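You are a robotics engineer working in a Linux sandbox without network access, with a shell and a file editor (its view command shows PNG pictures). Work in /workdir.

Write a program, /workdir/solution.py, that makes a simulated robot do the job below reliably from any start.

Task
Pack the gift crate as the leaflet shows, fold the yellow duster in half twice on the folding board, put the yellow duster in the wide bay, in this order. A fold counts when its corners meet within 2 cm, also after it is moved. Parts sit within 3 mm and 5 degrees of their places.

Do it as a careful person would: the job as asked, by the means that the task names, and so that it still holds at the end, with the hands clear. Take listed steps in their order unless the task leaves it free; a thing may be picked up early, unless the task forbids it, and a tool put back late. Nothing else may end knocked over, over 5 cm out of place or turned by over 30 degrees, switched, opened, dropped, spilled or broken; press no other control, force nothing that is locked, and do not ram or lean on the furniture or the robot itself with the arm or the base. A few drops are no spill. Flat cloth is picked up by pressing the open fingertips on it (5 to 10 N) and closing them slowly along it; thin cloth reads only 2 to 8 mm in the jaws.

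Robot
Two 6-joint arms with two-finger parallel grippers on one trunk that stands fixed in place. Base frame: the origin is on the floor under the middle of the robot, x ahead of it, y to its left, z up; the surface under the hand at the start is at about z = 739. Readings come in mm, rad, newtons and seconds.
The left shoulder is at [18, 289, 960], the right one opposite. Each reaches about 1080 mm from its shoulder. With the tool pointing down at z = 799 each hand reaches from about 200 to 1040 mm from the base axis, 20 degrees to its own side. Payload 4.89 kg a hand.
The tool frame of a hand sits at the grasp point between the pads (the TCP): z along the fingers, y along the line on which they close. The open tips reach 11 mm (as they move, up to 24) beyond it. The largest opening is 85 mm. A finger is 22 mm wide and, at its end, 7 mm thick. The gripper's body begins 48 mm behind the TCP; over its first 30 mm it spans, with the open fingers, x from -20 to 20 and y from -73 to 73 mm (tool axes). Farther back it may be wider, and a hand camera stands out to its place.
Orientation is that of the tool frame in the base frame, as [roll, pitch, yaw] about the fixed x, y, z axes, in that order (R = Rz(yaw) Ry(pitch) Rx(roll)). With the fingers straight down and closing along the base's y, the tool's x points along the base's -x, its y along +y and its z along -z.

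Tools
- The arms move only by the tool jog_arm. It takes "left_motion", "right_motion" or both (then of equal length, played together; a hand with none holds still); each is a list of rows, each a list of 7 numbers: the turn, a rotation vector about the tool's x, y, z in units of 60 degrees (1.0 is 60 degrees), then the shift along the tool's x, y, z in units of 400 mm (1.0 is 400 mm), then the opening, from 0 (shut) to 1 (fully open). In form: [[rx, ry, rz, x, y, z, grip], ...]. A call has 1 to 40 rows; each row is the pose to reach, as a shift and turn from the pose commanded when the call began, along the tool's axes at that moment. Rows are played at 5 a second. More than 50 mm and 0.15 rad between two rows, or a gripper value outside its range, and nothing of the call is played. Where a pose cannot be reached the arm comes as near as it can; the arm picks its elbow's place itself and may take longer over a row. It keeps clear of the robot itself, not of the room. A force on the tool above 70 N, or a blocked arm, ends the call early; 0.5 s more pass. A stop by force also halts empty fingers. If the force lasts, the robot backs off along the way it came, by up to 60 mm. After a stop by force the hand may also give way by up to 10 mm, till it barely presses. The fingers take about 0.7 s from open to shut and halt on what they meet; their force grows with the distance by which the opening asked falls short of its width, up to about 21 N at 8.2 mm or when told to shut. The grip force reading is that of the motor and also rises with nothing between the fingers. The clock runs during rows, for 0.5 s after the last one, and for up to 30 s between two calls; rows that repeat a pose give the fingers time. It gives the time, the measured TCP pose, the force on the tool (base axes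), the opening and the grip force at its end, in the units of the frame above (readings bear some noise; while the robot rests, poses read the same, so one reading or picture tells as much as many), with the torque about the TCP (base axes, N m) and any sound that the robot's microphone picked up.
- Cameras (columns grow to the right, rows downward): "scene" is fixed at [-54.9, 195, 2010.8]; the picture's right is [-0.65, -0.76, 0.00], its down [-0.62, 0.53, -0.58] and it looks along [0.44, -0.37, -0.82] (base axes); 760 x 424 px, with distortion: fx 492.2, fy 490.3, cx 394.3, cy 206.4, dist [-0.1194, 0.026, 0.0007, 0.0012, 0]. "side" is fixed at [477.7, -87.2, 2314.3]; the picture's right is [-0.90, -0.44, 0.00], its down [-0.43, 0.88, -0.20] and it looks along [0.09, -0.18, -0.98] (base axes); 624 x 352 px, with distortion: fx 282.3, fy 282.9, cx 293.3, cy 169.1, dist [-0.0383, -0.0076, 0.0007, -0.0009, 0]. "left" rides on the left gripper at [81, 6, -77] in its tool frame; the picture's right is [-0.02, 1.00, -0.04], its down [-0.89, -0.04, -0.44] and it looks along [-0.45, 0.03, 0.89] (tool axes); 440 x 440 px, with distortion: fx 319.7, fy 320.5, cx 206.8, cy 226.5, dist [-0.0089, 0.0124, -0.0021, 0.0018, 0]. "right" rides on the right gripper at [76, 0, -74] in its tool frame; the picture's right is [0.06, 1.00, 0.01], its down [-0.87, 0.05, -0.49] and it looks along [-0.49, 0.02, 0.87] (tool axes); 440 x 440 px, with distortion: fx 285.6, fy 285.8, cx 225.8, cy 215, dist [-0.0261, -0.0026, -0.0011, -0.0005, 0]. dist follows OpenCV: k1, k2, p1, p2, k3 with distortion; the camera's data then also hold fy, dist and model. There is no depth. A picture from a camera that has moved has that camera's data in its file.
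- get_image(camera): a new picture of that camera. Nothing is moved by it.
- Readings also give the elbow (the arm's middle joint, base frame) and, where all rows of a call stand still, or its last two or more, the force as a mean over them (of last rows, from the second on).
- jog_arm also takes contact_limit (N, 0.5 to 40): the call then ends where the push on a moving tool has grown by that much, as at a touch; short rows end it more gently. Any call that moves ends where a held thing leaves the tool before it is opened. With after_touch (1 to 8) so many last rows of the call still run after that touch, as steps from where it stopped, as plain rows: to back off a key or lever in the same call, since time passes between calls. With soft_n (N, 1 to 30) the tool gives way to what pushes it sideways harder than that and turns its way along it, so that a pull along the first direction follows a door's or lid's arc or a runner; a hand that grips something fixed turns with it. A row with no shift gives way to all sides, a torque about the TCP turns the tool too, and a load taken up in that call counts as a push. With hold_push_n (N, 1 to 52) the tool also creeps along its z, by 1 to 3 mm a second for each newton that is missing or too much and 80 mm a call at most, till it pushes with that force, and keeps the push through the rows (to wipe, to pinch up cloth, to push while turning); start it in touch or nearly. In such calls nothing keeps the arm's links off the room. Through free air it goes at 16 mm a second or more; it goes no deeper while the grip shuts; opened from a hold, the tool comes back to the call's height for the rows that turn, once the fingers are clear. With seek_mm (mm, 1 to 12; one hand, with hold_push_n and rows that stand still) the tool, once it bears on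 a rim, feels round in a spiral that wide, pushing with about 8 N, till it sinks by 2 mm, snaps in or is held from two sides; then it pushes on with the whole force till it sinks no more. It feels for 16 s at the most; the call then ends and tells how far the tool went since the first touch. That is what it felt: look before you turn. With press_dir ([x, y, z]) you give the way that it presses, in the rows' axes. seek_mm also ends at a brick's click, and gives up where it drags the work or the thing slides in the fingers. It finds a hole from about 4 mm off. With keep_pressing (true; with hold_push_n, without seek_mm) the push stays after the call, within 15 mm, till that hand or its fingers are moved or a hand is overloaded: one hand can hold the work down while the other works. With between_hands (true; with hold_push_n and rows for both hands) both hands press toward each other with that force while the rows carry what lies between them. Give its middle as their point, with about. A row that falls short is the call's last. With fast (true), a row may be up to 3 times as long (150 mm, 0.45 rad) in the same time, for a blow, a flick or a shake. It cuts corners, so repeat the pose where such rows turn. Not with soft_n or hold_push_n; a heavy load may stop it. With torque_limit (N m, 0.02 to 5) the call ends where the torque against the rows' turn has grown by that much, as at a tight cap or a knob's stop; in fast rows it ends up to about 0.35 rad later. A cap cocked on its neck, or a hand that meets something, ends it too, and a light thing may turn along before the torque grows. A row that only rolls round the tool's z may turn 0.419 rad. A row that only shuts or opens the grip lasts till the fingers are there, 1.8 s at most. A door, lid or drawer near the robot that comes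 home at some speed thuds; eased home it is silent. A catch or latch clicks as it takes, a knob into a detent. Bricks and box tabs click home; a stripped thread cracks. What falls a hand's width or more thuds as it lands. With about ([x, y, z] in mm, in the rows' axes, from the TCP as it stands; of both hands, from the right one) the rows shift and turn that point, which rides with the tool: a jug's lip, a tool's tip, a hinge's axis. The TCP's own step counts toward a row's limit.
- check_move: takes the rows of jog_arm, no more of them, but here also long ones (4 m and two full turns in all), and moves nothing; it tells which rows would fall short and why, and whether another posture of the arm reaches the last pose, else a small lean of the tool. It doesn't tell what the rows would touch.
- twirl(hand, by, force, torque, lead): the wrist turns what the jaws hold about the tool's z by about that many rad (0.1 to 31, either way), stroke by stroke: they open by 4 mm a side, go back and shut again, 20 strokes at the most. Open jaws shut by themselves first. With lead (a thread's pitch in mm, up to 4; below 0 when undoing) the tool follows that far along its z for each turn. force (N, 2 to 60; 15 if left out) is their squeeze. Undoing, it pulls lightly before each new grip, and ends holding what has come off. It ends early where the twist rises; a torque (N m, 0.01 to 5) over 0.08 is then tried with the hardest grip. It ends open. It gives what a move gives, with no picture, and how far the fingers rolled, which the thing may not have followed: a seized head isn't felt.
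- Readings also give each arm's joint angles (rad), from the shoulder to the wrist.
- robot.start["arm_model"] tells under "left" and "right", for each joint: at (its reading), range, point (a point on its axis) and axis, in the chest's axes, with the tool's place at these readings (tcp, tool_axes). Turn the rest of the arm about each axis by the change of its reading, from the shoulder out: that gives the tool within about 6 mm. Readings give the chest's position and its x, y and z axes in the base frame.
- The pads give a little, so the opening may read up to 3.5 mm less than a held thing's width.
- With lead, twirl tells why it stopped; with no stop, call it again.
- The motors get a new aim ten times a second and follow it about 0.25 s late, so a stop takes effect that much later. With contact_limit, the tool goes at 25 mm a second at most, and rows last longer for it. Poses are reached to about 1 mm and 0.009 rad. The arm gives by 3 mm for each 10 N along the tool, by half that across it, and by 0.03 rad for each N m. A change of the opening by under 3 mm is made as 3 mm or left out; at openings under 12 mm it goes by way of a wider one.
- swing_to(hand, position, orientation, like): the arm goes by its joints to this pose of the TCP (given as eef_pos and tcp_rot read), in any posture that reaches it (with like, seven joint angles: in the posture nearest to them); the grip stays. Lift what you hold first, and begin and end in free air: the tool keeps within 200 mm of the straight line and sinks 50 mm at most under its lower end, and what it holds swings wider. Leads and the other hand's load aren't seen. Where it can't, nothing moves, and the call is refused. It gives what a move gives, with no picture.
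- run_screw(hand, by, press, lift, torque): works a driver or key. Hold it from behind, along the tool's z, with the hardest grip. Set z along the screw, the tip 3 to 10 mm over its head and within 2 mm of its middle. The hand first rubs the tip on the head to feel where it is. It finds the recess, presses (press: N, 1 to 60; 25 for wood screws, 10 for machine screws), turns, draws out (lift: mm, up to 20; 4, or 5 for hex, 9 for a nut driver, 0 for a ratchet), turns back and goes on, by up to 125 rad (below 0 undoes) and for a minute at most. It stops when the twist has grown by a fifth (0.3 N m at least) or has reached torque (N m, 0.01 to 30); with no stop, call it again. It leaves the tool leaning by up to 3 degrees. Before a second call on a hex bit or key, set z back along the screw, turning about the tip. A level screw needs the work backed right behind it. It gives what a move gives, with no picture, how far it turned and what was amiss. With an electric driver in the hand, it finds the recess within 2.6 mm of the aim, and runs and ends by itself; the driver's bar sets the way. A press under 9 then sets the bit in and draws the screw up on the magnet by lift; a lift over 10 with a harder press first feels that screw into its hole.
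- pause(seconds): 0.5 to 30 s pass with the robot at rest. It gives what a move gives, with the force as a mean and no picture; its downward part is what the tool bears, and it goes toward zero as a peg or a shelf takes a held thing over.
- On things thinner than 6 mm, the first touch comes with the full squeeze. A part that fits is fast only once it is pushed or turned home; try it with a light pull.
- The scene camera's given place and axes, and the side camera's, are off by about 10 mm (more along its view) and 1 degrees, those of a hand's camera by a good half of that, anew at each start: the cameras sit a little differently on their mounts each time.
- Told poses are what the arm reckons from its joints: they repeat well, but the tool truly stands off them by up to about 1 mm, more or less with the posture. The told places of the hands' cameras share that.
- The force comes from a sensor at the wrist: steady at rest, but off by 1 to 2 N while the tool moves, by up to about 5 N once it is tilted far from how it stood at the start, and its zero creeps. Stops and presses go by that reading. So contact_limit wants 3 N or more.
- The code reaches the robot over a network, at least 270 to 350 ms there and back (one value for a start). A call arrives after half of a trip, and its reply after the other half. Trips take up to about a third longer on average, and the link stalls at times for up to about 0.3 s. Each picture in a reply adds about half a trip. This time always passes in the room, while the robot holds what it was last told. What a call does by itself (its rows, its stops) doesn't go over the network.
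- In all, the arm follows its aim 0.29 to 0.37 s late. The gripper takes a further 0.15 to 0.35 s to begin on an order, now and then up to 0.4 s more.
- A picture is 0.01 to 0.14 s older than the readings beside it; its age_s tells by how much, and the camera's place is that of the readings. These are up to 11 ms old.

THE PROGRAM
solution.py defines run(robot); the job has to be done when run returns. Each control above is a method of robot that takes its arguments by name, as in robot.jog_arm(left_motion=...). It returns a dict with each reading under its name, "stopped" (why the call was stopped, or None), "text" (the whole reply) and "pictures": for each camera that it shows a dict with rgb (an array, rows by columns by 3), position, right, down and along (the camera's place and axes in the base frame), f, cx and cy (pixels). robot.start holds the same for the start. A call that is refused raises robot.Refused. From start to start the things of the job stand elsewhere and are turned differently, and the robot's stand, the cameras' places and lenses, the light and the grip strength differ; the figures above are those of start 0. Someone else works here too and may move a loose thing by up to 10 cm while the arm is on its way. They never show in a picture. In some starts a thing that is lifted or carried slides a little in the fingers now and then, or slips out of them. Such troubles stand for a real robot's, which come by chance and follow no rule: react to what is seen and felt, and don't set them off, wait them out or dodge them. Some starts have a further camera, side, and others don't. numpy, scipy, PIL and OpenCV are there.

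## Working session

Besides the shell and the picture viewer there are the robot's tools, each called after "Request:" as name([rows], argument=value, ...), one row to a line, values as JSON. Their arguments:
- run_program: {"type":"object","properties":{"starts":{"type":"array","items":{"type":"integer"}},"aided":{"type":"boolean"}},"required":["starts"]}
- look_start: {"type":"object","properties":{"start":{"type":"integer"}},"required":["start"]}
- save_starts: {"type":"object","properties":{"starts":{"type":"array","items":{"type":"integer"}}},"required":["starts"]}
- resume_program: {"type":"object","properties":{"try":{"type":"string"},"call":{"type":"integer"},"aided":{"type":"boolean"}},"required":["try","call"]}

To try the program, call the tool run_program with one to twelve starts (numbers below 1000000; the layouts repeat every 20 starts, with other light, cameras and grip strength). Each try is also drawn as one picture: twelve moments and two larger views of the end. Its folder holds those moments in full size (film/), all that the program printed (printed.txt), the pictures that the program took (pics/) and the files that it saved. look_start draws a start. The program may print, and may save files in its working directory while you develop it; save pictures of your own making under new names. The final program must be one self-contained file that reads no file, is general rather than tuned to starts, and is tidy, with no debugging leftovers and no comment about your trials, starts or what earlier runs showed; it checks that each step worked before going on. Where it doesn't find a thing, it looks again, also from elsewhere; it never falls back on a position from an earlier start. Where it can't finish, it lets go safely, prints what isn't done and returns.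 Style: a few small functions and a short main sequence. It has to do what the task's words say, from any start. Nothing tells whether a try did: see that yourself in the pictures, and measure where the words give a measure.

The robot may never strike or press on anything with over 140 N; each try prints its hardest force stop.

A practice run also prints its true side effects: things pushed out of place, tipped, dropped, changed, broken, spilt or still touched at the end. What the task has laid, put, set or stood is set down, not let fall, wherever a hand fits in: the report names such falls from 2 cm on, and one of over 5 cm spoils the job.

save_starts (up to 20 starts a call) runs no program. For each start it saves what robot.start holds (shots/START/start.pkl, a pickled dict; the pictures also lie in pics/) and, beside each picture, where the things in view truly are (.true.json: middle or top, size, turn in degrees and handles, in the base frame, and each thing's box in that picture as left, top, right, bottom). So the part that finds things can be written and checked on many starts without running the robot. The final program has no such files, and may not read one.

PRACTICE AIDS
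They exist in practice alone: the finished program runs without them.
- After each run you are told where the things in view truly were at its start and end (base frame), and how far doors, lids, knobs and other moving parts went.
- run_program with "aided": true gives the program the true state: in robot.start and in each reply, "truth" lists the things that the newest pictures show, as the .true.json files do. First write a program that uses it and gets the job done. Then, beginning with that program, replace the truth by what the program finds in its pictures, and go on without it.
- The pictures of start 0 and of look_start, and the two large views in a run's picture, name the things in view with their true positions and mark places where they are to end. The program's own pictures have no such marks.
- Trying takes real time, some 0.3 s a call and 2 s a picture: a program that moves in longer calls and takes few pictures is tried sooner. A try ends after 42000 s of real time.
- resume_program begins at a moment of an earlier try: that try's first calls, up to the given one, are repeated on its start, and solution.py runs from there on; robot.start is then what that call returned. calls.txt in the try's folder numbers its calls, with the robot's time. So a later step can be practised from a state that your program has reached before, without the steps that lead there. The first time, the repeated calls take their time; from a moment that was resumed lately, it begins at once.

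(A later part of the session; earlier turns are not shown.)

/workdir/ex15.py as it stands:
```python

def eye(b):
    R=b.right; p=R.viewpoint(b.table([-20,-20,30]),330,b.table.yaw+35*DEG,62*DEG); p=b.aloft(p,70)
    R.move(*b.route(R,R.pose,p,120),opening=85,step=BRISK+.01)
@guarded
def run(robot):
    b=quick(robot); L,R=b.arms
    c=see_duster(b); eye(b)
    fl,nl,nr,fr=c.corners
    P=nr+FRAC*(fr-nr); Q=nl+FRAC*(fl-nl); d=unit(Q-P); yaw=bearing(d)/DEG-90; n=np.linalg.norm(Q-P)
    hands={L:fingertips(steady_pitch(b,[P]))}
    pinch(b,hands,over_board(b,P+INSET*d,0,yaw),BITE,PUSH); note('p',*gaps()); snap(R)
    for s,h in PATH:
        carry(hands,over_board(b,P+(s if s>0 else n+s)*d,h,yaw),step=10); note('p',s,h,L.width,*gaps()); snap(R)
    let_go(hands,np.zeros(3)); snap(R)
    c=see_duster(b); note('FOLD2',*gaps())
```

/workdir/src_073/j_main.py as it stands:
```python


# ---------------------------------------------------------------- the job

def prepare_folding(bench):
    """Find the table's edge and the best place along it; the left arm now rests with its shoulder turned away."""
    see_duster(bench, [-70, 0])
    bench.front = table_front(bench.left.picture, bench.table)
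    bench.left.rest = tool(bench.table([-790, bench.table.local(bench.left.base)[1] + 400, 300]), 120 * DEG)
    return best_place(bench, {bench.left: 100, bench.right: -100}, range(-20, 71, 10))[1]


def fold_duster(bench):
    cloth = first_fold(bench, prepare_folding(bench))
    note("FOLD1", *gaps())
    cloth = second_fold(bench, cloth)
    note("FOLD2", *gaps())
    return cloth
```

```bash
cd /workdir && ls && wc -l src/*.py && cat mk.sh && cat ex25.py && cat debug.py && cat src/j_main.py
```

```text
base.py
cal
csum.py
csum.sh
debug.py
dev.py
e1.py
ed.py
ex1.py
ex10.py
ex11.py
ex12.py
ex13.py
ex14.py
ex15.py
ex16.py
ex17.py
ex18.py
ex19.py
ex2.py
ex20.py
ex21.py
ex22.py
ex23.py
ex24.py
ex25.py
ex26.py
ex27.py
ex28.py
ex29.py
ex3.py
ex30.py
ex31.py
ex32.py
ex33.py
ex34.py
ex35.py
ex4.py
ex5.py
ex6.py
ex7.py
ex8.py
ex9.py
exlib.py
last.sh
mk.sh
mont.py
old2_h_cloth.py
old3_h_cloth.py
old4_h_cloth.py
old5_h_cloth.py
old6_fold.py
old6_pinch.py
old7_fold.py
old8_fold.py
old9_fold.py
old_g.py
old_h_cloth.py
par.sh
pics
psum.py
rsum.py
runs
shots
solution.py
src
src_073
start0
summ.py
t_bases.py
t_bias.py
t_body.py
t_by.py
t_c.py
t_cal.py
t_cloth.py
t_col.py
t_cr.py
t_cr2.py
t_cy.py
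t_d6.py
t_dec.py
t_dec2.py
t_dec3.py
t_dec4.py
t_dec5.py
t_dr.py
t_dy.py
t_e2.py
t_e3.py
t_e4.py
t_e5.py
t_e6.py
t_e7.py
t_edge.py
t_ev.py
t_f1.py
t_f2.py
t_f3.py
t_face.py
t_fall.py
t_find.py
t_fitb.py
t_flat.py
t_front.py
t_g.py
t_hand.py
t_heaps.py
t_hue.py
t_last.py
t_lay.py
t_ld.py
t_m.py
t_o.py
t_ov.py
t_pick.py
t_pin.py
t_plan.py
t_pot.py
t_q.py
t_quick.py
t_r.py
t_rack.py
t_reach.py
t_sb.py
t_scan.py
t_sel.py
t_side.py
t_sl.py
t_slip.py
t_snap.py
t_stock.py
t_t73.py
t_tb.py
t_tb2.py
t_tk.py
t_tr.py
t_true.py
t_up.py
t_up2.py
t_v1.py
t_vol.py
t_x.py
t_y.py
tools.py
v
   357 src/a_core.py
    52 src/b_calib.py
   119 src/c_vision.py
   287 src/d_things.py
   122 src/e_bench.py
   371 src/f_pack.py
   242 src/f_stray.py
    98 src/g_clothsee.py
   137 src/h_cloth.py
   392 src/i_fold.py
    57 src/j_main.py
  2234 total
# sh mk.sh ex15.py 'A=1;B=2'
(cat src/*.py debug.py $1; echo "$2") > solution.py; python3 -c "import solution"

run=guarded(run)

# ---- development hooks
import json as _json, sys as _sys
np.set_printoptions(precision=2,suppress=True,linewidth=200)
LOG={'looks':[],'notes':[]}; STATE={}
def note(*a):
    b=STATE.get('bench'); t=max(x.reply['t'] for x in b.arms) if b else 0
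    open('notes.txt','a').write(f'{t:.0f} '+' '.join(str(x) for x in a).replace('array','').replace('np.float64','')+'\n')
def _look(self):
    r=self.robot.get_image(camera=self.name); f=_sys._getframe(1); names=[]
    while f and len(names)<6: names.append(f.f_code.co_name); f=f.f_back
    b=STATE.get('bench')
    LOG['looks'].append({'arm':self.name,'width':self.width,'by':names,'tag':STATE.get('tag'),'truth':r.get('truth'),'t':self.reply['t'],
        'err':[self.mount_error.p.tolist(),self.mount_error.R.tolist()],'grey':list(map(float,self.grey)),'mount':[self.mount.p.tolist(),self.mount.R.tolist()],
        'table':[*b.table.p,b.table.yaw] if b and b.table else None})
    _json.dump(LOG,open('log.json','w'))
    self.picture=Picture(r['pictures'][self.name],self); return self.picture
Arm.look=_look
_init=Bench.__init__
def _i(self,robot): _init(self,robot); STATE['bench']=self
Bench.__init__=_i
_play=play
def play(paths,opening=None,**o):
    s=_play(paths,opening,**o)
    for a,p in paths.items():
        e=a.pose.p-p[-1].p
        if (s and 'changed by' not in s) or (not s and np.linalg.norm(e)>7 and 'hold_push_n' not in o): note('!!',a.name,s,e,_sys._getframe(2).f_code.co_name,_sys._getframe(3).f_code.co_name)
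    t=next(iter(paths)).reply['text']
    for l in t.split('\n'):
        if 'sound' in l or 'heard' in l or 'out of reach' in l: note('>>',l.replace('out of reach, approached as far as the arm can','OOR')[:200])
    return s
def true(name):
    for l in LOG['looks'][::-1]:
        T=[t for t in l['truth'] or [] if name in t['name']]
        if T: return T
def quick(robot):
    import pickle
    d=robot.get_image(camera='left')['pictures']['left']; q=pickle.load(open('/workdir/cal/quick.pkl','rb'))[round(d['f'],1),round(d['cx'],1)]
    class Rb:
        start=pickle.load(open(f'/workdir/shots/{q["s"]}/start.pkl','rb'))
        def __getattr__(s,n): return getattr(robot,n)
    b=Bench(Rb()); r=robot.pause(seconds=.5); b.table=level(q['table'][:3],q['table'][3]); STATE['s']=q['s']; STATE['T']=q['T']
    for a in b.arms: a.read(r); a.opening=min(a.width,85); a.mount_error=Pose(*q['err'][a.name]); a.grey=q['grey'][a.name]
    c=[t for t in q['T'] if 'crate' in t['name']][0]; s=c['size'][0]/176; F=level([*c['centre'][:2],b.table.p[2]],(c['yaw']+90)*DEG)
    class C:
        bulk=lambda _:Box(F,[-158*s,-95*s,0],[158*s,95*s,50*s]); bay=lambda _:F@Pose([-56*s,0,5.5*s])
    b.crate=C(); return b
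def keep(b):
    import pickle
    p=b.left.picture
    pickle.dump({'key':(round(p.focal[0],1),round(p.centre[0],1)),'start':{k:(v if k!='pictures' else {n:v[n] for n in('left','right')}) for k,v in b.robot.start.items()},'table':[*b.table.p,b.table.yaw],
      'arms':{a.name:(a.mount_error.p,a.mount_error.R,a.grey) for a in b.arms},'crate':(b.crate.pose.p,b.crate.pose.R,b.crate.scale)},open('state.pkl','wb'))
def again(robot):
    import pickle,glob
    d=robot.get_image(camera='left')['pictures']['left']
    q=next(q for q in (pickle.load(open(f,'rb')) for f in sorted(glob.glob('/workdir/runs/*/state.pkl'))[::-1]) if q['key']==(round(d['f'],1),round(d['cx'],1)))
    class Rb:
        start=q['start']
        def __getattr__(s,n): return getattr(robot,n)
    b=Bench(Rb()); r=robot.pause(seconds=.5); b.table=level(q['table'][:3],q['table'][3])
    for a in b.arms: a.read(r); a.opening=min(a.width,85)*(a.width>6); a.mount_error=Pose(*q['arms'][a.name][:2]); a.grey=q['arms'][a.name][2]
    b.crate=Crate(); b.crate.pose=Pose(*q['crate'][:2]); b.crate.scale=q['crate'][2]
    for p in b.parts: p.scale=b.crate.scale; p.pose=seat_of(b,p); b.packed.append(p)
    return b
def corners():
    b=STATE['bench']; T=[t for t in max((a.reply for a in b.arms),key=lambda r:r['t']).get('truth') or [] if 'duster' in t['name']] or true('duster')
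    return b.table.local(T[0]['own_corners'])
def snap(*arms):
    for a in arms: a.look()
    note('snap',corners().round().astype(int).tolist(),[a.width for a in arms])
def watch():
    b=STATE['bench']
    for a in STATE.get('eye',()): a.look()
def eye(b,target=(-60,-100,30),dist=480,yaw=55,slant=60):
    R=b.right; p=R.viewpoint(b.table(target),dist,b.table.yaw+yaw*DEG,slant*DEG); p=b.aloft(p,110)
    R.move(*b.route(R,R.pose,p,130),opening=85,step=BRISK+.01); STATE['eye']=1
def gaps():
    c=corners(); return [int(np.linalg.norm(c[i]-c[j])) for i,j in((0,1),(2,3),(1,2),(3,0),(0,2),(1,3))],c.round().astype(int).tolist()
def legs(t,arms):
    b=STATE['bench']; c=corners(); out=[]
    for a in arms:
        p=b.table.local(a.pose([0,0,24])); d=np.linalg.norm(c-p,axis=1); i=sorted(np.argsort(d)[:4//len(arms)]); out+=[a.name[0],{int(k):int(round(d[k])) for k in i},a.width,'F',int(a.force[2])]
    note(t,*out,*([c.round().astype(int).tolist()] if 'hang' in t else []))
_see=see_duster
def see_duster(b,*a):
    c=_see(b,*a); note('  see',true('duster')[0]['lies_open'],c.size.round(),round(c.bulge,3),round(c.yaw),c.sides.round().astype(int)); return c
def _truth():
    b=STATE['bench']; r=max((a.reply for a in b.arms),key=lambda r:r['t']); l=LOG['looks'][-1]
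    return (l['truth'] if l['t']>=r['t'] else r.get('truth')) or []
def _near(part,p):
    T=[t for t in _truth() if {'long divider':'long pale','short divider':'short dark'}.get(part.name,part.name) in t['name']]
    return min(T,key=lambda t:np.linalg.norm(t['centre']-p)) if T else None
def _off(part,F):
    h=(part.RIM if isinstance(part,Crate) else part.height)*part.scale/2; t=_near(part,F([0,0,h]))
    if not t: return 'unseen'
    return '(%.1f %.1f %.1f y%.0f t%d)'%(*(F.local(t['centre'])-[0,0,h]),wrap(t['yaw']-F.yaw/DEG,90)*(not isinstance(part,Round)),t['tilt'])
def err(part): return _off(part,part.pose)
def inhand(part,arm,grip): return _off(part,arm.pose@grip.inverse())
def seat_err(part):
    b=STATE['bench']; t=_near(b.crate,b.crate.pose.p)
    return _off(part,seat_of(b,part)+np.r_[t['centre'][:2]-b.crate.pose.p[:2],0]) if t else 'no crate'
def guarded(f):
    def run(robot):
        try: f(robot)
        except Exception:
            import traceback; note("CRASH",[(f.name,f.lineno) for f in traceback.extract_tb(_sys.exc_info()[2])][1:],repr(_sys.exc_info()[1]))
    return run


# ---------------------------------------------------------------- the job

def plan_folds(bench):
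    """Find the table's edge, the y along it for the first fold, and the arms and ys for the second."""
    see_duster(bench, [-70, 0])
    bench.front = table_front(bench.left.picture, bench.table)
    turned_away = bench.table([-790, bench.table.local(bench.left.base)[1] + 400, 300])
    bench.left.rest = tool(turned_away, 120 * DEG)
    left = best_place(bench, {bench.left: 11}, range(-70, 101, 10))
    bench.park(bench.left)
    right = best_place(bench, {bench.right: 11}, range(-70, 91, 10))
    both = best_place(bench, {bench.right: -96, bench.left: 96}, range(-20, 71, 10))
    note("PLACES", both, left, right)
    singly = [(bench.right, right[1]), (bench.left, left[1])]
    return both[1], singly if right <= left else singly[::-1]


def fold_duster(bench):
    y, places = plan_folds(bench)
    cloth = first_fold(bench, y)
    note("FOLD1", *gaps())
    cloth = second_fold(bench, cloth, places)
    note("FOLD2", *gaps())
    return cloth


def let_go(bench, arm):
    """Set down what the hand still holds, and take it out of the way."""
    if arm.load and arm.width > 2:
        lay_down(bench, arm)
    elif not bench.parked(arm):
        withdraw(bench, arm, min(arm.width + 16, FULL_OPENING))


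def run(robot):
    bench = Bench(robot)
    not_done = ["packing the gift crate", "folding the duster", "putting the duster in the wide bay"]
    try:
        take_stock(bench)
        for part in bench.parts:
            pack(bench, part)
        keep(bench)  # DEBUG
        note("PACKED")
        not_done.pop(0)
        packet = fold_duster(bench)
        not_done.pop(0)
        put_away(bench, packet)
        note("END", *gaps())
        print("Done: the crate is packed and the folded duster lies in its wide bay.")
    except (Failed, robot.Refused) as trouble:
        note("FAILED", trouble)
        print(f"Not done: {', '.join(not_done)}. Reason: {trouble}.")
        for arm in bench.arms:
            with contextlib.suppress(Failed, robot.Refused):
                let_go(bench, arm)
```

```bash
cd /workdir && cat src/i_fold.py
```

```text
# ---------------------------------------------------------------- folding the duster

WIDE = 72  # the jaws' opening as they go round the edge
THIN, LAYERED, ON_END = 1.1, 2.25, 7  # the least that they read on cloth, on over two layers and on an upright hem
LEANS = {"left": (30, 45, 55), "right": (0, 15, 30, 45)}
RISE, FALL = ((0.2, 54, 20), (0.53, 116, 5), (0.6, 110, -15)), ((0.8, 72, -30), (0.95, 40, -30), (1, 16, -30))
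TRAILING = 62  # how far the carried packet's far end lies behind the jaws
# The jaws' way into the bay: x and y in its axes, height and slant.
OVER_WALL = ((0, 110, 64, 35), (6, 82, 63, 35), (10, 55, 62, 35), (9, 8, 46, 35), (5, -22, 29, 25), (3, -38, 17, 5))
TRUNK = Box(Pose([0, 0, 0]), [-300, -530, 700], [180, 530, 820])

# Where the jaws shut, out from the table's edge and up from the board, and how deep they dive before.
Bite = namedtuple("Bite", "out height depth")
# The side of a corner (1 is left), how far from it the jaws take the edge, how far off the mark they aim,
# and how far they go sideways to shift it by a millimetre.
Corner = namedtuple("Corner", "side inset aim gearing")
RIGHT_CORNER, LEFT_CORNER = Corner(-1, 34, (-7, -6), 1.25), Corner(1, 34, (-13.5, 3.5), 1.25)
DOUBLED_CORNER = Corner(1, 54, (-15, 1.5), 0.7)


def hem_bite(overhang):
    return Bite(*np.clip([0.4 * overhang - 1, 0.4 * overhang - 8, overhang + 7], [4, -4, 28], [12, 4, 38]))


class Hold:
    """A hand that takes an edge of the cloth by its faces at this y.

    It slants back from the table and leans out to its own side; at the table's edge it is turned that way
    by the skew in place of so much of the lean, which keeps its wrist higher. The angles are in degrees.
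    """

    def __init__(self, bench, arm, y, bite, lean, skew, slant):
        self.bench, self.arm, self.bite, self.lean, self.skew, self.slant = bench, arm, bite, lean, skew, slant
        self.place, self.last_slant, self.way = np.array([bench.front - bite.out, y]), slant, None

    def pose(self, place, height, slant, opening=0, yaw=0, skew=0):
        """With the near fingertip at the place."""
        side, corner = self.arm.side, [np.clip(-self.lean / 2, -9, 9), 0, tip_reach(opening)]
        frame = over_board(self.bench, place, height, yaw - side * skew) @ Pose([0, 0, 0], turn([0, -slant * DEG, 0]))
        return frame @ tool([opening / 2, 0, 0], side * 90 * DEG, (skew - self.lean) * DEG) @ Pose(corner).inverse()

    def scoop(self, opening=WIDE):
        """The way down in front of the table, up under the hanging edge, and on to where the jaws shut."""
        slant, last, front, (x, y), (_, top, depth) = self.slant, self.last_slant, self.bench.front, self.place, self.bite
        stops = ((30, 20, 25), (28, -depth, slant - 10 * (slant > 40)), (4 + max(48 - slant, 0) / 5, -5 - depth, slant),
                 (4.5, -20, slant), (max(front - x, 4), min(top - 6, 2), (slant + last) / 2), (front - x, top, last))
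        return [self.pose([front - out, y], height, slant, opening, 0, self.skew) for out, height, slant in stops]

    def level_out(self):
        """End the scoop with the pads as near to level as there is room for."""
        while self.last_slant < 72 and self.room(self.scoop(0)[-1], 0) > 6:
            self.last_slant += 1

    def raised(self):
        """Holding the edge up, out of the other arm's way."""
        return self.pose(self.place + [12, 0], max(self.bite.height, 14), 0)

    def stops(self):
        return self.scoop() + [self.scoop(0)[-1], self.raised()]

    def room(self, pose, opening):
        """The margin that the arm has to the trunk, the other shoulder, the table and the things on it."""
        arm, bench, other = self.arm, self.bench, self.bench.other(self.arm)
        if not arm.reaches(pose):
            return -99
        spheres, hand, shoulder = arm.spheres(pose), pose(hand_points(opening)), other.shoulder(other.rest)
        things = [box for thing in bench.others(None) for box in thing.solids()]
        table = Box(bench.table, [bench.front, -700, -60], [500, 900, 0])
        return min(arm.posture(pose)[1] - 155, TRUNK.distance(spheres).min() - 22,
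                   cdist(spheres, shoulder).min() - 125, cdist(hand, shoulder).min() - 80,
                   min(box.distance(spheres).min() for box in things + [table]) - 65,
                   min(box.distance(hand).min() for box in things) - 10)

    def lowest_slant(self, place, height, slant):
        """The first slant, from this one up, at which the hand gets to the place."""
        return next((s for s in range(slant, 50, 5) if self.room(self.pose(place, height, s), 16) > -5), 99)

    def strain(self):
        """How awkward it is to take the edge and lay it on the far one."""
        room = min(self.room(pose, WIDE) for pose in self.stops())
        if room < -8:
            return np.inf
        return (self.lowest_slant(self.place + [245, 0], 14, -30) + 1.5 * (56 - self.slant) + self.skew / 5
                + abs(self.lean - 30) / 5 + 3 * max(20 - room, 0))


def holds_at(bench, arm, y, bite=hem_bite(17), leans=None, slants=(56, 48, 40)):
    return [Hold(bench, arm, y, bite, lean, skew, slant) for lean in leans or LEANS[arm.name]
            for skew in range(0, min(lean, 30) + 1, 15) for slant in slants]


def manageable(bench, holds):
    """Those of the holds that the arm can get to, the easiest first, each with its way to the table's edge."""
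    for hold in sorted((hold for hold in holds if hold.strain() < np.inf), key=Hold.strain):
        arm, stops = hold.arm, hold.stops()
        for height in (115, 40) if arm is bench.left else (115,):
            hold.way = bench.route(arm, arm.pose, stops[0], height)
            if hold.way and can_follow({arm: hold.way + stops}):
                yield hold
                break


def choose_holds(bench, choices):
    """One hold from each arm's choice, the easiest that the arms can take one after the other, or None."""
    teams = itertools.product(*(itertools.islice(manageable(bench, holds), 2 * len(choices)) for holds in choices))
    for team in sorted(teams, key=lambda team: sum(map(Hold.strain, team))):
        if can_follow({hold.arm: hold.way + hold.stops() for hold in team}):
            return team
        note("clash", *[(hold.arm.name, round(hold.place[1]), hold.lean, hold.skew, hold.slant) for hold in team])
    note("no team", [round(holds[0].place[1]) for holds in choices])
    return None


def best_place(bench, offsets, ys):
    """The strain at the place along the table's edge where these hands, at their offsets, fold best, and its y."""
    def choices(y):
        return [holds_at(bench, arm, y + offset) for arm, offset in offsets.items()]

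    strains = [sum(min(map(Hold.strain, holds)) for holds in choices(y)) for y in ys]
    places = sorted(zip(ndimage.maximum_filter1d(strains, 3) + np.abs(np.subtract(ys, 15)) / 3, ys))
    return next((place for place in places if all(choose_holds(bench, choices(place[1] + off)) for off in (-7, 7))),
                (np.inf, places[0][1]))


def offer(bench, cloth, edge, yaw, goal, opening):
    """Push the cloth out of this yaw till a point of its edge is at the goal's x and its middle at the goal's y."""
    ahead = 6 - FIRM_HALF - goal[0] + (edge - cloth.centre) @ toward(yaw)
    grip = cloth.foothold(cloth.centre + ahead * toward(yaw), yaw, opening + 8)
    x = max(goal[0] + (grip - edge) @ toward(yaw), -FIRM_HALF)
    return slide(bench, [(grip, yaw), ([(grip[0] + x) / 2, goal[1]], 0), ([x, goal[1]], 0)], opening, 12)


def near_corner(bench, cloth, side):
    """Where the overhanging corner on that side would lie if it did not droop, judged by the far edge."""
    x = max(bench.front + 10, cloth.corners[1 if side > 0 else 2][0] + 15)
    return np.array([cloth.far_corner(side)[0] - bench.duster, side * cloth.extent([x, 0], 90 * side)])


def near_edge(bench, cloth, corner):
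    """The point of the near edge that is to be taken by this corner."""
    if cloth.outline[:, 0].min() < bench.front:
        return near_corner(bench, cloth, corner.side) - [3, corner.side * corner.inset]
    return cloth.along_edge(cloth.corners[1 if corner.side > 0 else 2], corner.inset, 180 + 45 * corner.side)


def lengthwise(cloth):
    """The direction of the once-folded cloth, in degrees."""
    return bearing(np.subtract(*cloth.midline(-20))) / DEG


def present(bench, cloth, corners, overhang, y):
    """Push the cloth square to the table's edge at this y, till these corners jut out so far. None if it rolls under."""
    for _ in range(2):
        edge = np.array([near_edge(bench, cloth, corner) for corner in corners])
        yaw = bearing(edge[1] - edge[0]) / DEG - 90 if len(edge) > 1 else lengthwise(cloth)
        cloth = offer(bench, cloth, edge.mean(0), np.clip(yaw, -25, 25), [bench.front - overhang - 6, y], 72)
        if any(-cloth.extent(near_edge(bench, cloth, corner), 180) > bench.front - 2 for corner in corners):
            note("ROLLED", *gaps())
            return None
        excess = np.array([bench.front - overhang - near_corner(bench, cloth, corner.side)[0] for corner in corners])
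        note("over", (overhang + excess).round(), *gaps())
        if np.abs(excess).max() < 8:
            break
    return cloth


def shut(hold, widths):
    for width in widths:
        insist({hold.arm: [hold.scoop(width)[-1]]}, width, step=5)


def take_edge(hold):
    """Scoop the edge up and shut the jaws on it. Tells whether they hold it."""
    hold.arm.move(*hold.way, opening=WIDE, step=BRISK + 0.01)
    note("hold", hold.arm.name, round(hold.place[1]), hold.lean, hold.skew, hold.slant, round(hold.strain()))
    if hold.arm.move(*hold.scoop()[1:], step=12):
        return False
    shut(hold, (54, 36, 18, 0))
    note("took", hold.arm.width, *gaps()); hold.arm.look()
    return hold.arm.width > THIN


def flatten_hem(hold):
    """A hem that stands on end between the pads would slip out: draw it flat."""
    if hold.arm.width > ON_END:
        shut(hold, [22])
        hold.place[0] -= 8
        shut(hold, (22, 0))
        note("ON END", hold.arm.width)
    return THIN < hold.arm.width < ON_END


def put_back(bench, holds):
    note("PUT BACK")
    for hold in reversed(holds):
        opening = 18 if hold.arm.width < ON_END else 45
        shut(hold, (0, opening))
        insist({hold.arm: [hold.scoop(opening)[0], bench.aloft(hold.scoop(opening)[0], 60)]})
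        bench.park(hold.arm)


def take_corners(bench, cloth, corners):
    """Each arm takes the near edge by its corner. Returns the holds with their corners, or nothing."""
    choices, holds = [], {}
    bench.park(bench.other(next(iter(corners))))
    for arm, corner in corners.items():
        x, y = near_corner(bench, cloth, corner.side)
        choices.append(holds_at(bench, arm, y - corner.side * corner.inset, hem_bite(bench.front - x)))
    for hold in choose_holds(bench, choices) or ():
        holds[hold] = corners[hold.arm]
        if not (take_edge(hold) and flatten_hem(hold)):
            put_back(bench, holds)
            return {}
        insist({hold.arm: [hold.raised()]}, step=8)
    return holds


def swing(bench, goals, stages, step=10):
    """Take the held edge through stages of its share of the way, height and slant. Tells whether it is still held."""
    for share, height, slant in stages:
        poses = {}
        for hold, goal in goals.items():
            place = hold.place + share * (goal - hold.place)
            poses[hold.arm] = [hold.pose(place, height, min(hold.lowest_slant(place, height, slant), 48))]
        insist(poses, step=step)
        note("p", share, [hold.arm.width for hold in goals], *gaps())
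        if min(hold.arm.width for hold in goals) < THIN:
            return False
    return True


def landing(bench, cloth, hold, corner, picture=None):
    """Where the jaws must come down for their corner to meet the far one; the picture shows what has shifted."""
    drift = cloth.drift(picture, bench.table, corner.side) if picture else 0
    near, far = near_corner(bench, cloth, corner.side), cloth.far_corner(corner.side)
    spare = 0.3 * (bench.front - near[0])  # of a long overhang, more juts out of the jaws
    return np.add([far[0] + drift - spare, hold.place[1] + corner.gearing * (far - near)[1]], corner.aim)


def turn_over(bench, cloth, holds):
    """Carry the held edge over like a page, follow the far edge if that has slid, and let go. Tells whether it held."""
    goals = {hold: landing(bench, cloth, hold, corner) - [5, 0] for hold, corner in holds.items()}
    if not swing(bench, goals, RISE + FALL):
        return False
    for _ in range(2):
        before, goals = goals, {hold: landing(bench, cloth, hold, corner, hold.arm.look()) for hold, corner in holds.items()}
        miss = max(abs(goals[hold] - before[hold])[0] for hold in holds)
        note("AIM", [(before[hold].round(1).tolist(), goals[hold].round(1).tolist()) for hold in holds])
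        if not swing(bench, goals, FALL if miss > 3 else FALL[-1:]):
            return False
        if miss <= 3:
            break
    [hold.arm.look() for hold in holds]  # DEBUG
    insist({hold.arm: [hold.arm.pose] for hold in goals}, 16)
    return swing(bench, goals, ((1.09, 22, -30), (1.05, 70, 0)), step=7)


def fold(bench, cloth, y, corners, overhang=17):
    """Lay the near edge on the far one, each arm by its corner. Tells whether that worked; if not, it is laid back."""
    cloth = present(bench, cloth, corners.values(), overhang, y)
    holds = cloth and take_corners(bench, cloth, corners)
    if holds and not turn_over(bench, cloth, holds):
        insist({hold.arm: [hold.pose(hold.place + [x, 0], x, 20) for x in (100, 50)] + [hold.raised()] for hold in holds})
        put_back(bench, holds)
        return False
    return bool(holds)


def pat(bench, cloth, corners, layers):
    """Lay curled corners flat with the fingertips, coming down on them from the inside."""
    arm = bench.left
    for corner in corners:
        outward = cloth.yaw + 45 + 90 * corner
        start, end = (over_board(bench, cloth.corners[corner] - (7 + rise) * toward(outward), layers - 0.5 + rise,
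                                 wrap(outward + 90, 180)) @ fingertips(0) for rise in (36, 0))
        approach(bench, arm, within_reach(arm, start), 0)
        insist({arm: [within_reach(arm, pose) for pose in (end, end, end, end + 40 * UP)]}, step=7)
        note("pat", *gaps())
    return see_duster(bench, [-50, cloth.centre[1]])


def is_folded(bench, cloth, times):
    """Whether the cloth has the size that it should have when it is folded once or twice."""
    return np.abs(np.sort(cloth.size) - 8 - bench.duster / np.array([2, times])).max() < 24


def first_fold(bench, y):
    """Spread the duster and fold it with both hands; each new try brings another of its edges to the front."""
    for shift in (0, 0, 14, -14, 7):
        cloth = spread(bench, see_duster(bench), y + shift)
        note("FLAT", is_flat(cloth), bench.front, y)
        bench.duster = np.sqrt(cloth.area) - 2
        folded = fold(bench, cloth, y + shift, {bench.right: RIGHT_CORNER, bench.left: LEFT_CORNER})
        cloth = see_duster(bench, [-50, y])
        if folded and is_folded(bench, cloth, 1):
            return pat(bench, cloth, (3, 0), 2)
        dangle(bench, cloth, y)
    raise Failed("the first fold does not come off")


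def turn_strip(bench, cloth, y):
    """Pull the once-folded cloth round by its ends till it lies along x with its open side on the left."""
    if cloth.size[1] > cloth.size[0]:
        cloth = pull(bench, cloth, cloth.midline(-80)[0], [60, cloth.centre[1] - 95], [135, y / 2 - 30], twist=40)
    note("turn", *gaps())
    for x in (-140, 135, -140, 135, -140):
        end = cloth.midline(160 if x < 0 else -20)[0]
        cloth = pull(bench, cloth, end, [x, y] + (end - [x, y]) * [0.5, 0.15], [x, y], twist=-lengthwise(cloth))
        note("turn", *gaps())
        if x < 0 and all(abs(end[1] - y) < 26 for end in cloth.midline(0)):
            break
    return cloth


def second_fold(bench, cloth, places):
    """Fold the strip with one hand; the places are the arms with the ys that suit them, the better one first."""
    for (arm, y), overhang in zip([places[0], places[0], places[1], places[0]], (17, 13, 17, 21)):
        note("fold2", arm.name, y)
        folded = fold(bench, turn_strip(bench, cloth, y), y, {arm: DOUBLED_CORNER}, overhang)
        cloth = see_duster(bench, [-50, y])
        if folded and is_folded(bench, cloth, 2):
            return pat(bench, cloth, (0,), 4)
        cloth = pull(bench, cloth, cloth.midline(0)[0], [135, y])
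    raise Failed("the second fold does not come off")


def take_packet(bench, cloth):
    """The right hand takes the folded duster by its last fold; it tries again if it has not caught all layers."""
    length = np.linalg.norm(np.subtract(*cloth.midline(0)))
    for y, more, least in ((-72, 0, LAYERED), (-84, 4, LAYERED), (-78, 0, THIN)):
        spine = cloth.midline(0)[0] - length * toward(cloth.yaw)
        cloth = offer(bench, cloth, spine, cloth.yaw, [bench.front - 23 - more, y], 36)
        bench.park(bench.left)
        bite = Bite(-2 - more, 18 + more, 22)
        good, steep = ([holds_at(bench, bench.right, cloth.middle[1] + 2, bite, (0, 15, 25), slants)]
                       for slants in ((56, 48, 40), (36,)))
        for hold in choose_holds(bench, good) or choose_holds(bench, steep) or ():
            hold.level_out()
            if take_edge(hold) and hold.arm.width > least:
                return hold
            put_back(bench, [hold])
        cloth = see_duster(bench, [-80, -40])
    raise Failed("the folded duster does not stay in the jaws")


def trail(hold, bay):
    """A way for the hand round the packet's far end and over the crate's wall, on which the packet is only pulled."""
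    tail = hold.place + [TRAILING, 0]
    stops = [(bay([x, y, 0])[:2], height, slant) for x, y, height, slant in OVER_WALL]
    yaws = np.linspace(0, bearing(tail - stops[0][0]) / DEG, 7)
    way = [hold.pose(tail - TRAILING * toward(yaw), 64, 32, 0, yaw) for yaw in yaws]
    for place, height, slant in stops:
        yaw = bearing(tail - place) / DEG
        way.append(hold.pose(place, height, slant, 0, yaw))
        tail = place + TRAILING * toward(yaw)
    return way


def lay_in_bay(bench, hold):
    """Trail the packet into the wide bay, as far as it stays held; on its way out the hand wipes the held edge down."""
    arm, bay = hold.arm, bench.crate.bay()
    for pose in trail(hold, bench.table.inverse() @ bay):
        if arm.width > THIN:
            insist({arm: [within_reach(arm, pose)]}, step=10)
            note("c", hold.arm.width, *gaps())
    watch()
    insist({arm: [arm.pose]}, 18)
    insist({arm: [arm.pose + bay.R @ [0, -18, 42]]}, step=5)
    arm.move(bench.aloft(arm.pose, 115))
    arm.move(arm.pose, opening=FULL_OPENING)


def lies_in_bay(bench):
    """Whether the wide bay shows about as much yellow as the folded duster has."""
    bay = bench.crate.bay()
    picture = bench.view(bench.right, bench.table.local(bay.p), 300, 60, 0) or bench.right.look()
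    area = (yellowness(picture, bay(sheet(np.arange(-85, 85), np.arange(-85, 85), 8))) > 0).sum()
    note("BAY", round(area / (bench.duster / 2) ** 2, 2))
    return area > 0.7 * (bench.duster / 2) ** 2


def put_away(bench, cloth):
    for _ in range(3):
        lay_in_bay(bench, take_packet(bench, cloth))
        if lies_in_bay(bench):
            return
        cloth = see_duster(bench, [-80, -40])
        if not is_folded(bench, cloth, 2):
            break
    raise Failed("the duster has slipped from the jaws")
```

```bash
cd /workdir && sh mk.sh ex25.py '' && wc solution.py
```

```text
  2344  14695 118642 solution.py
```

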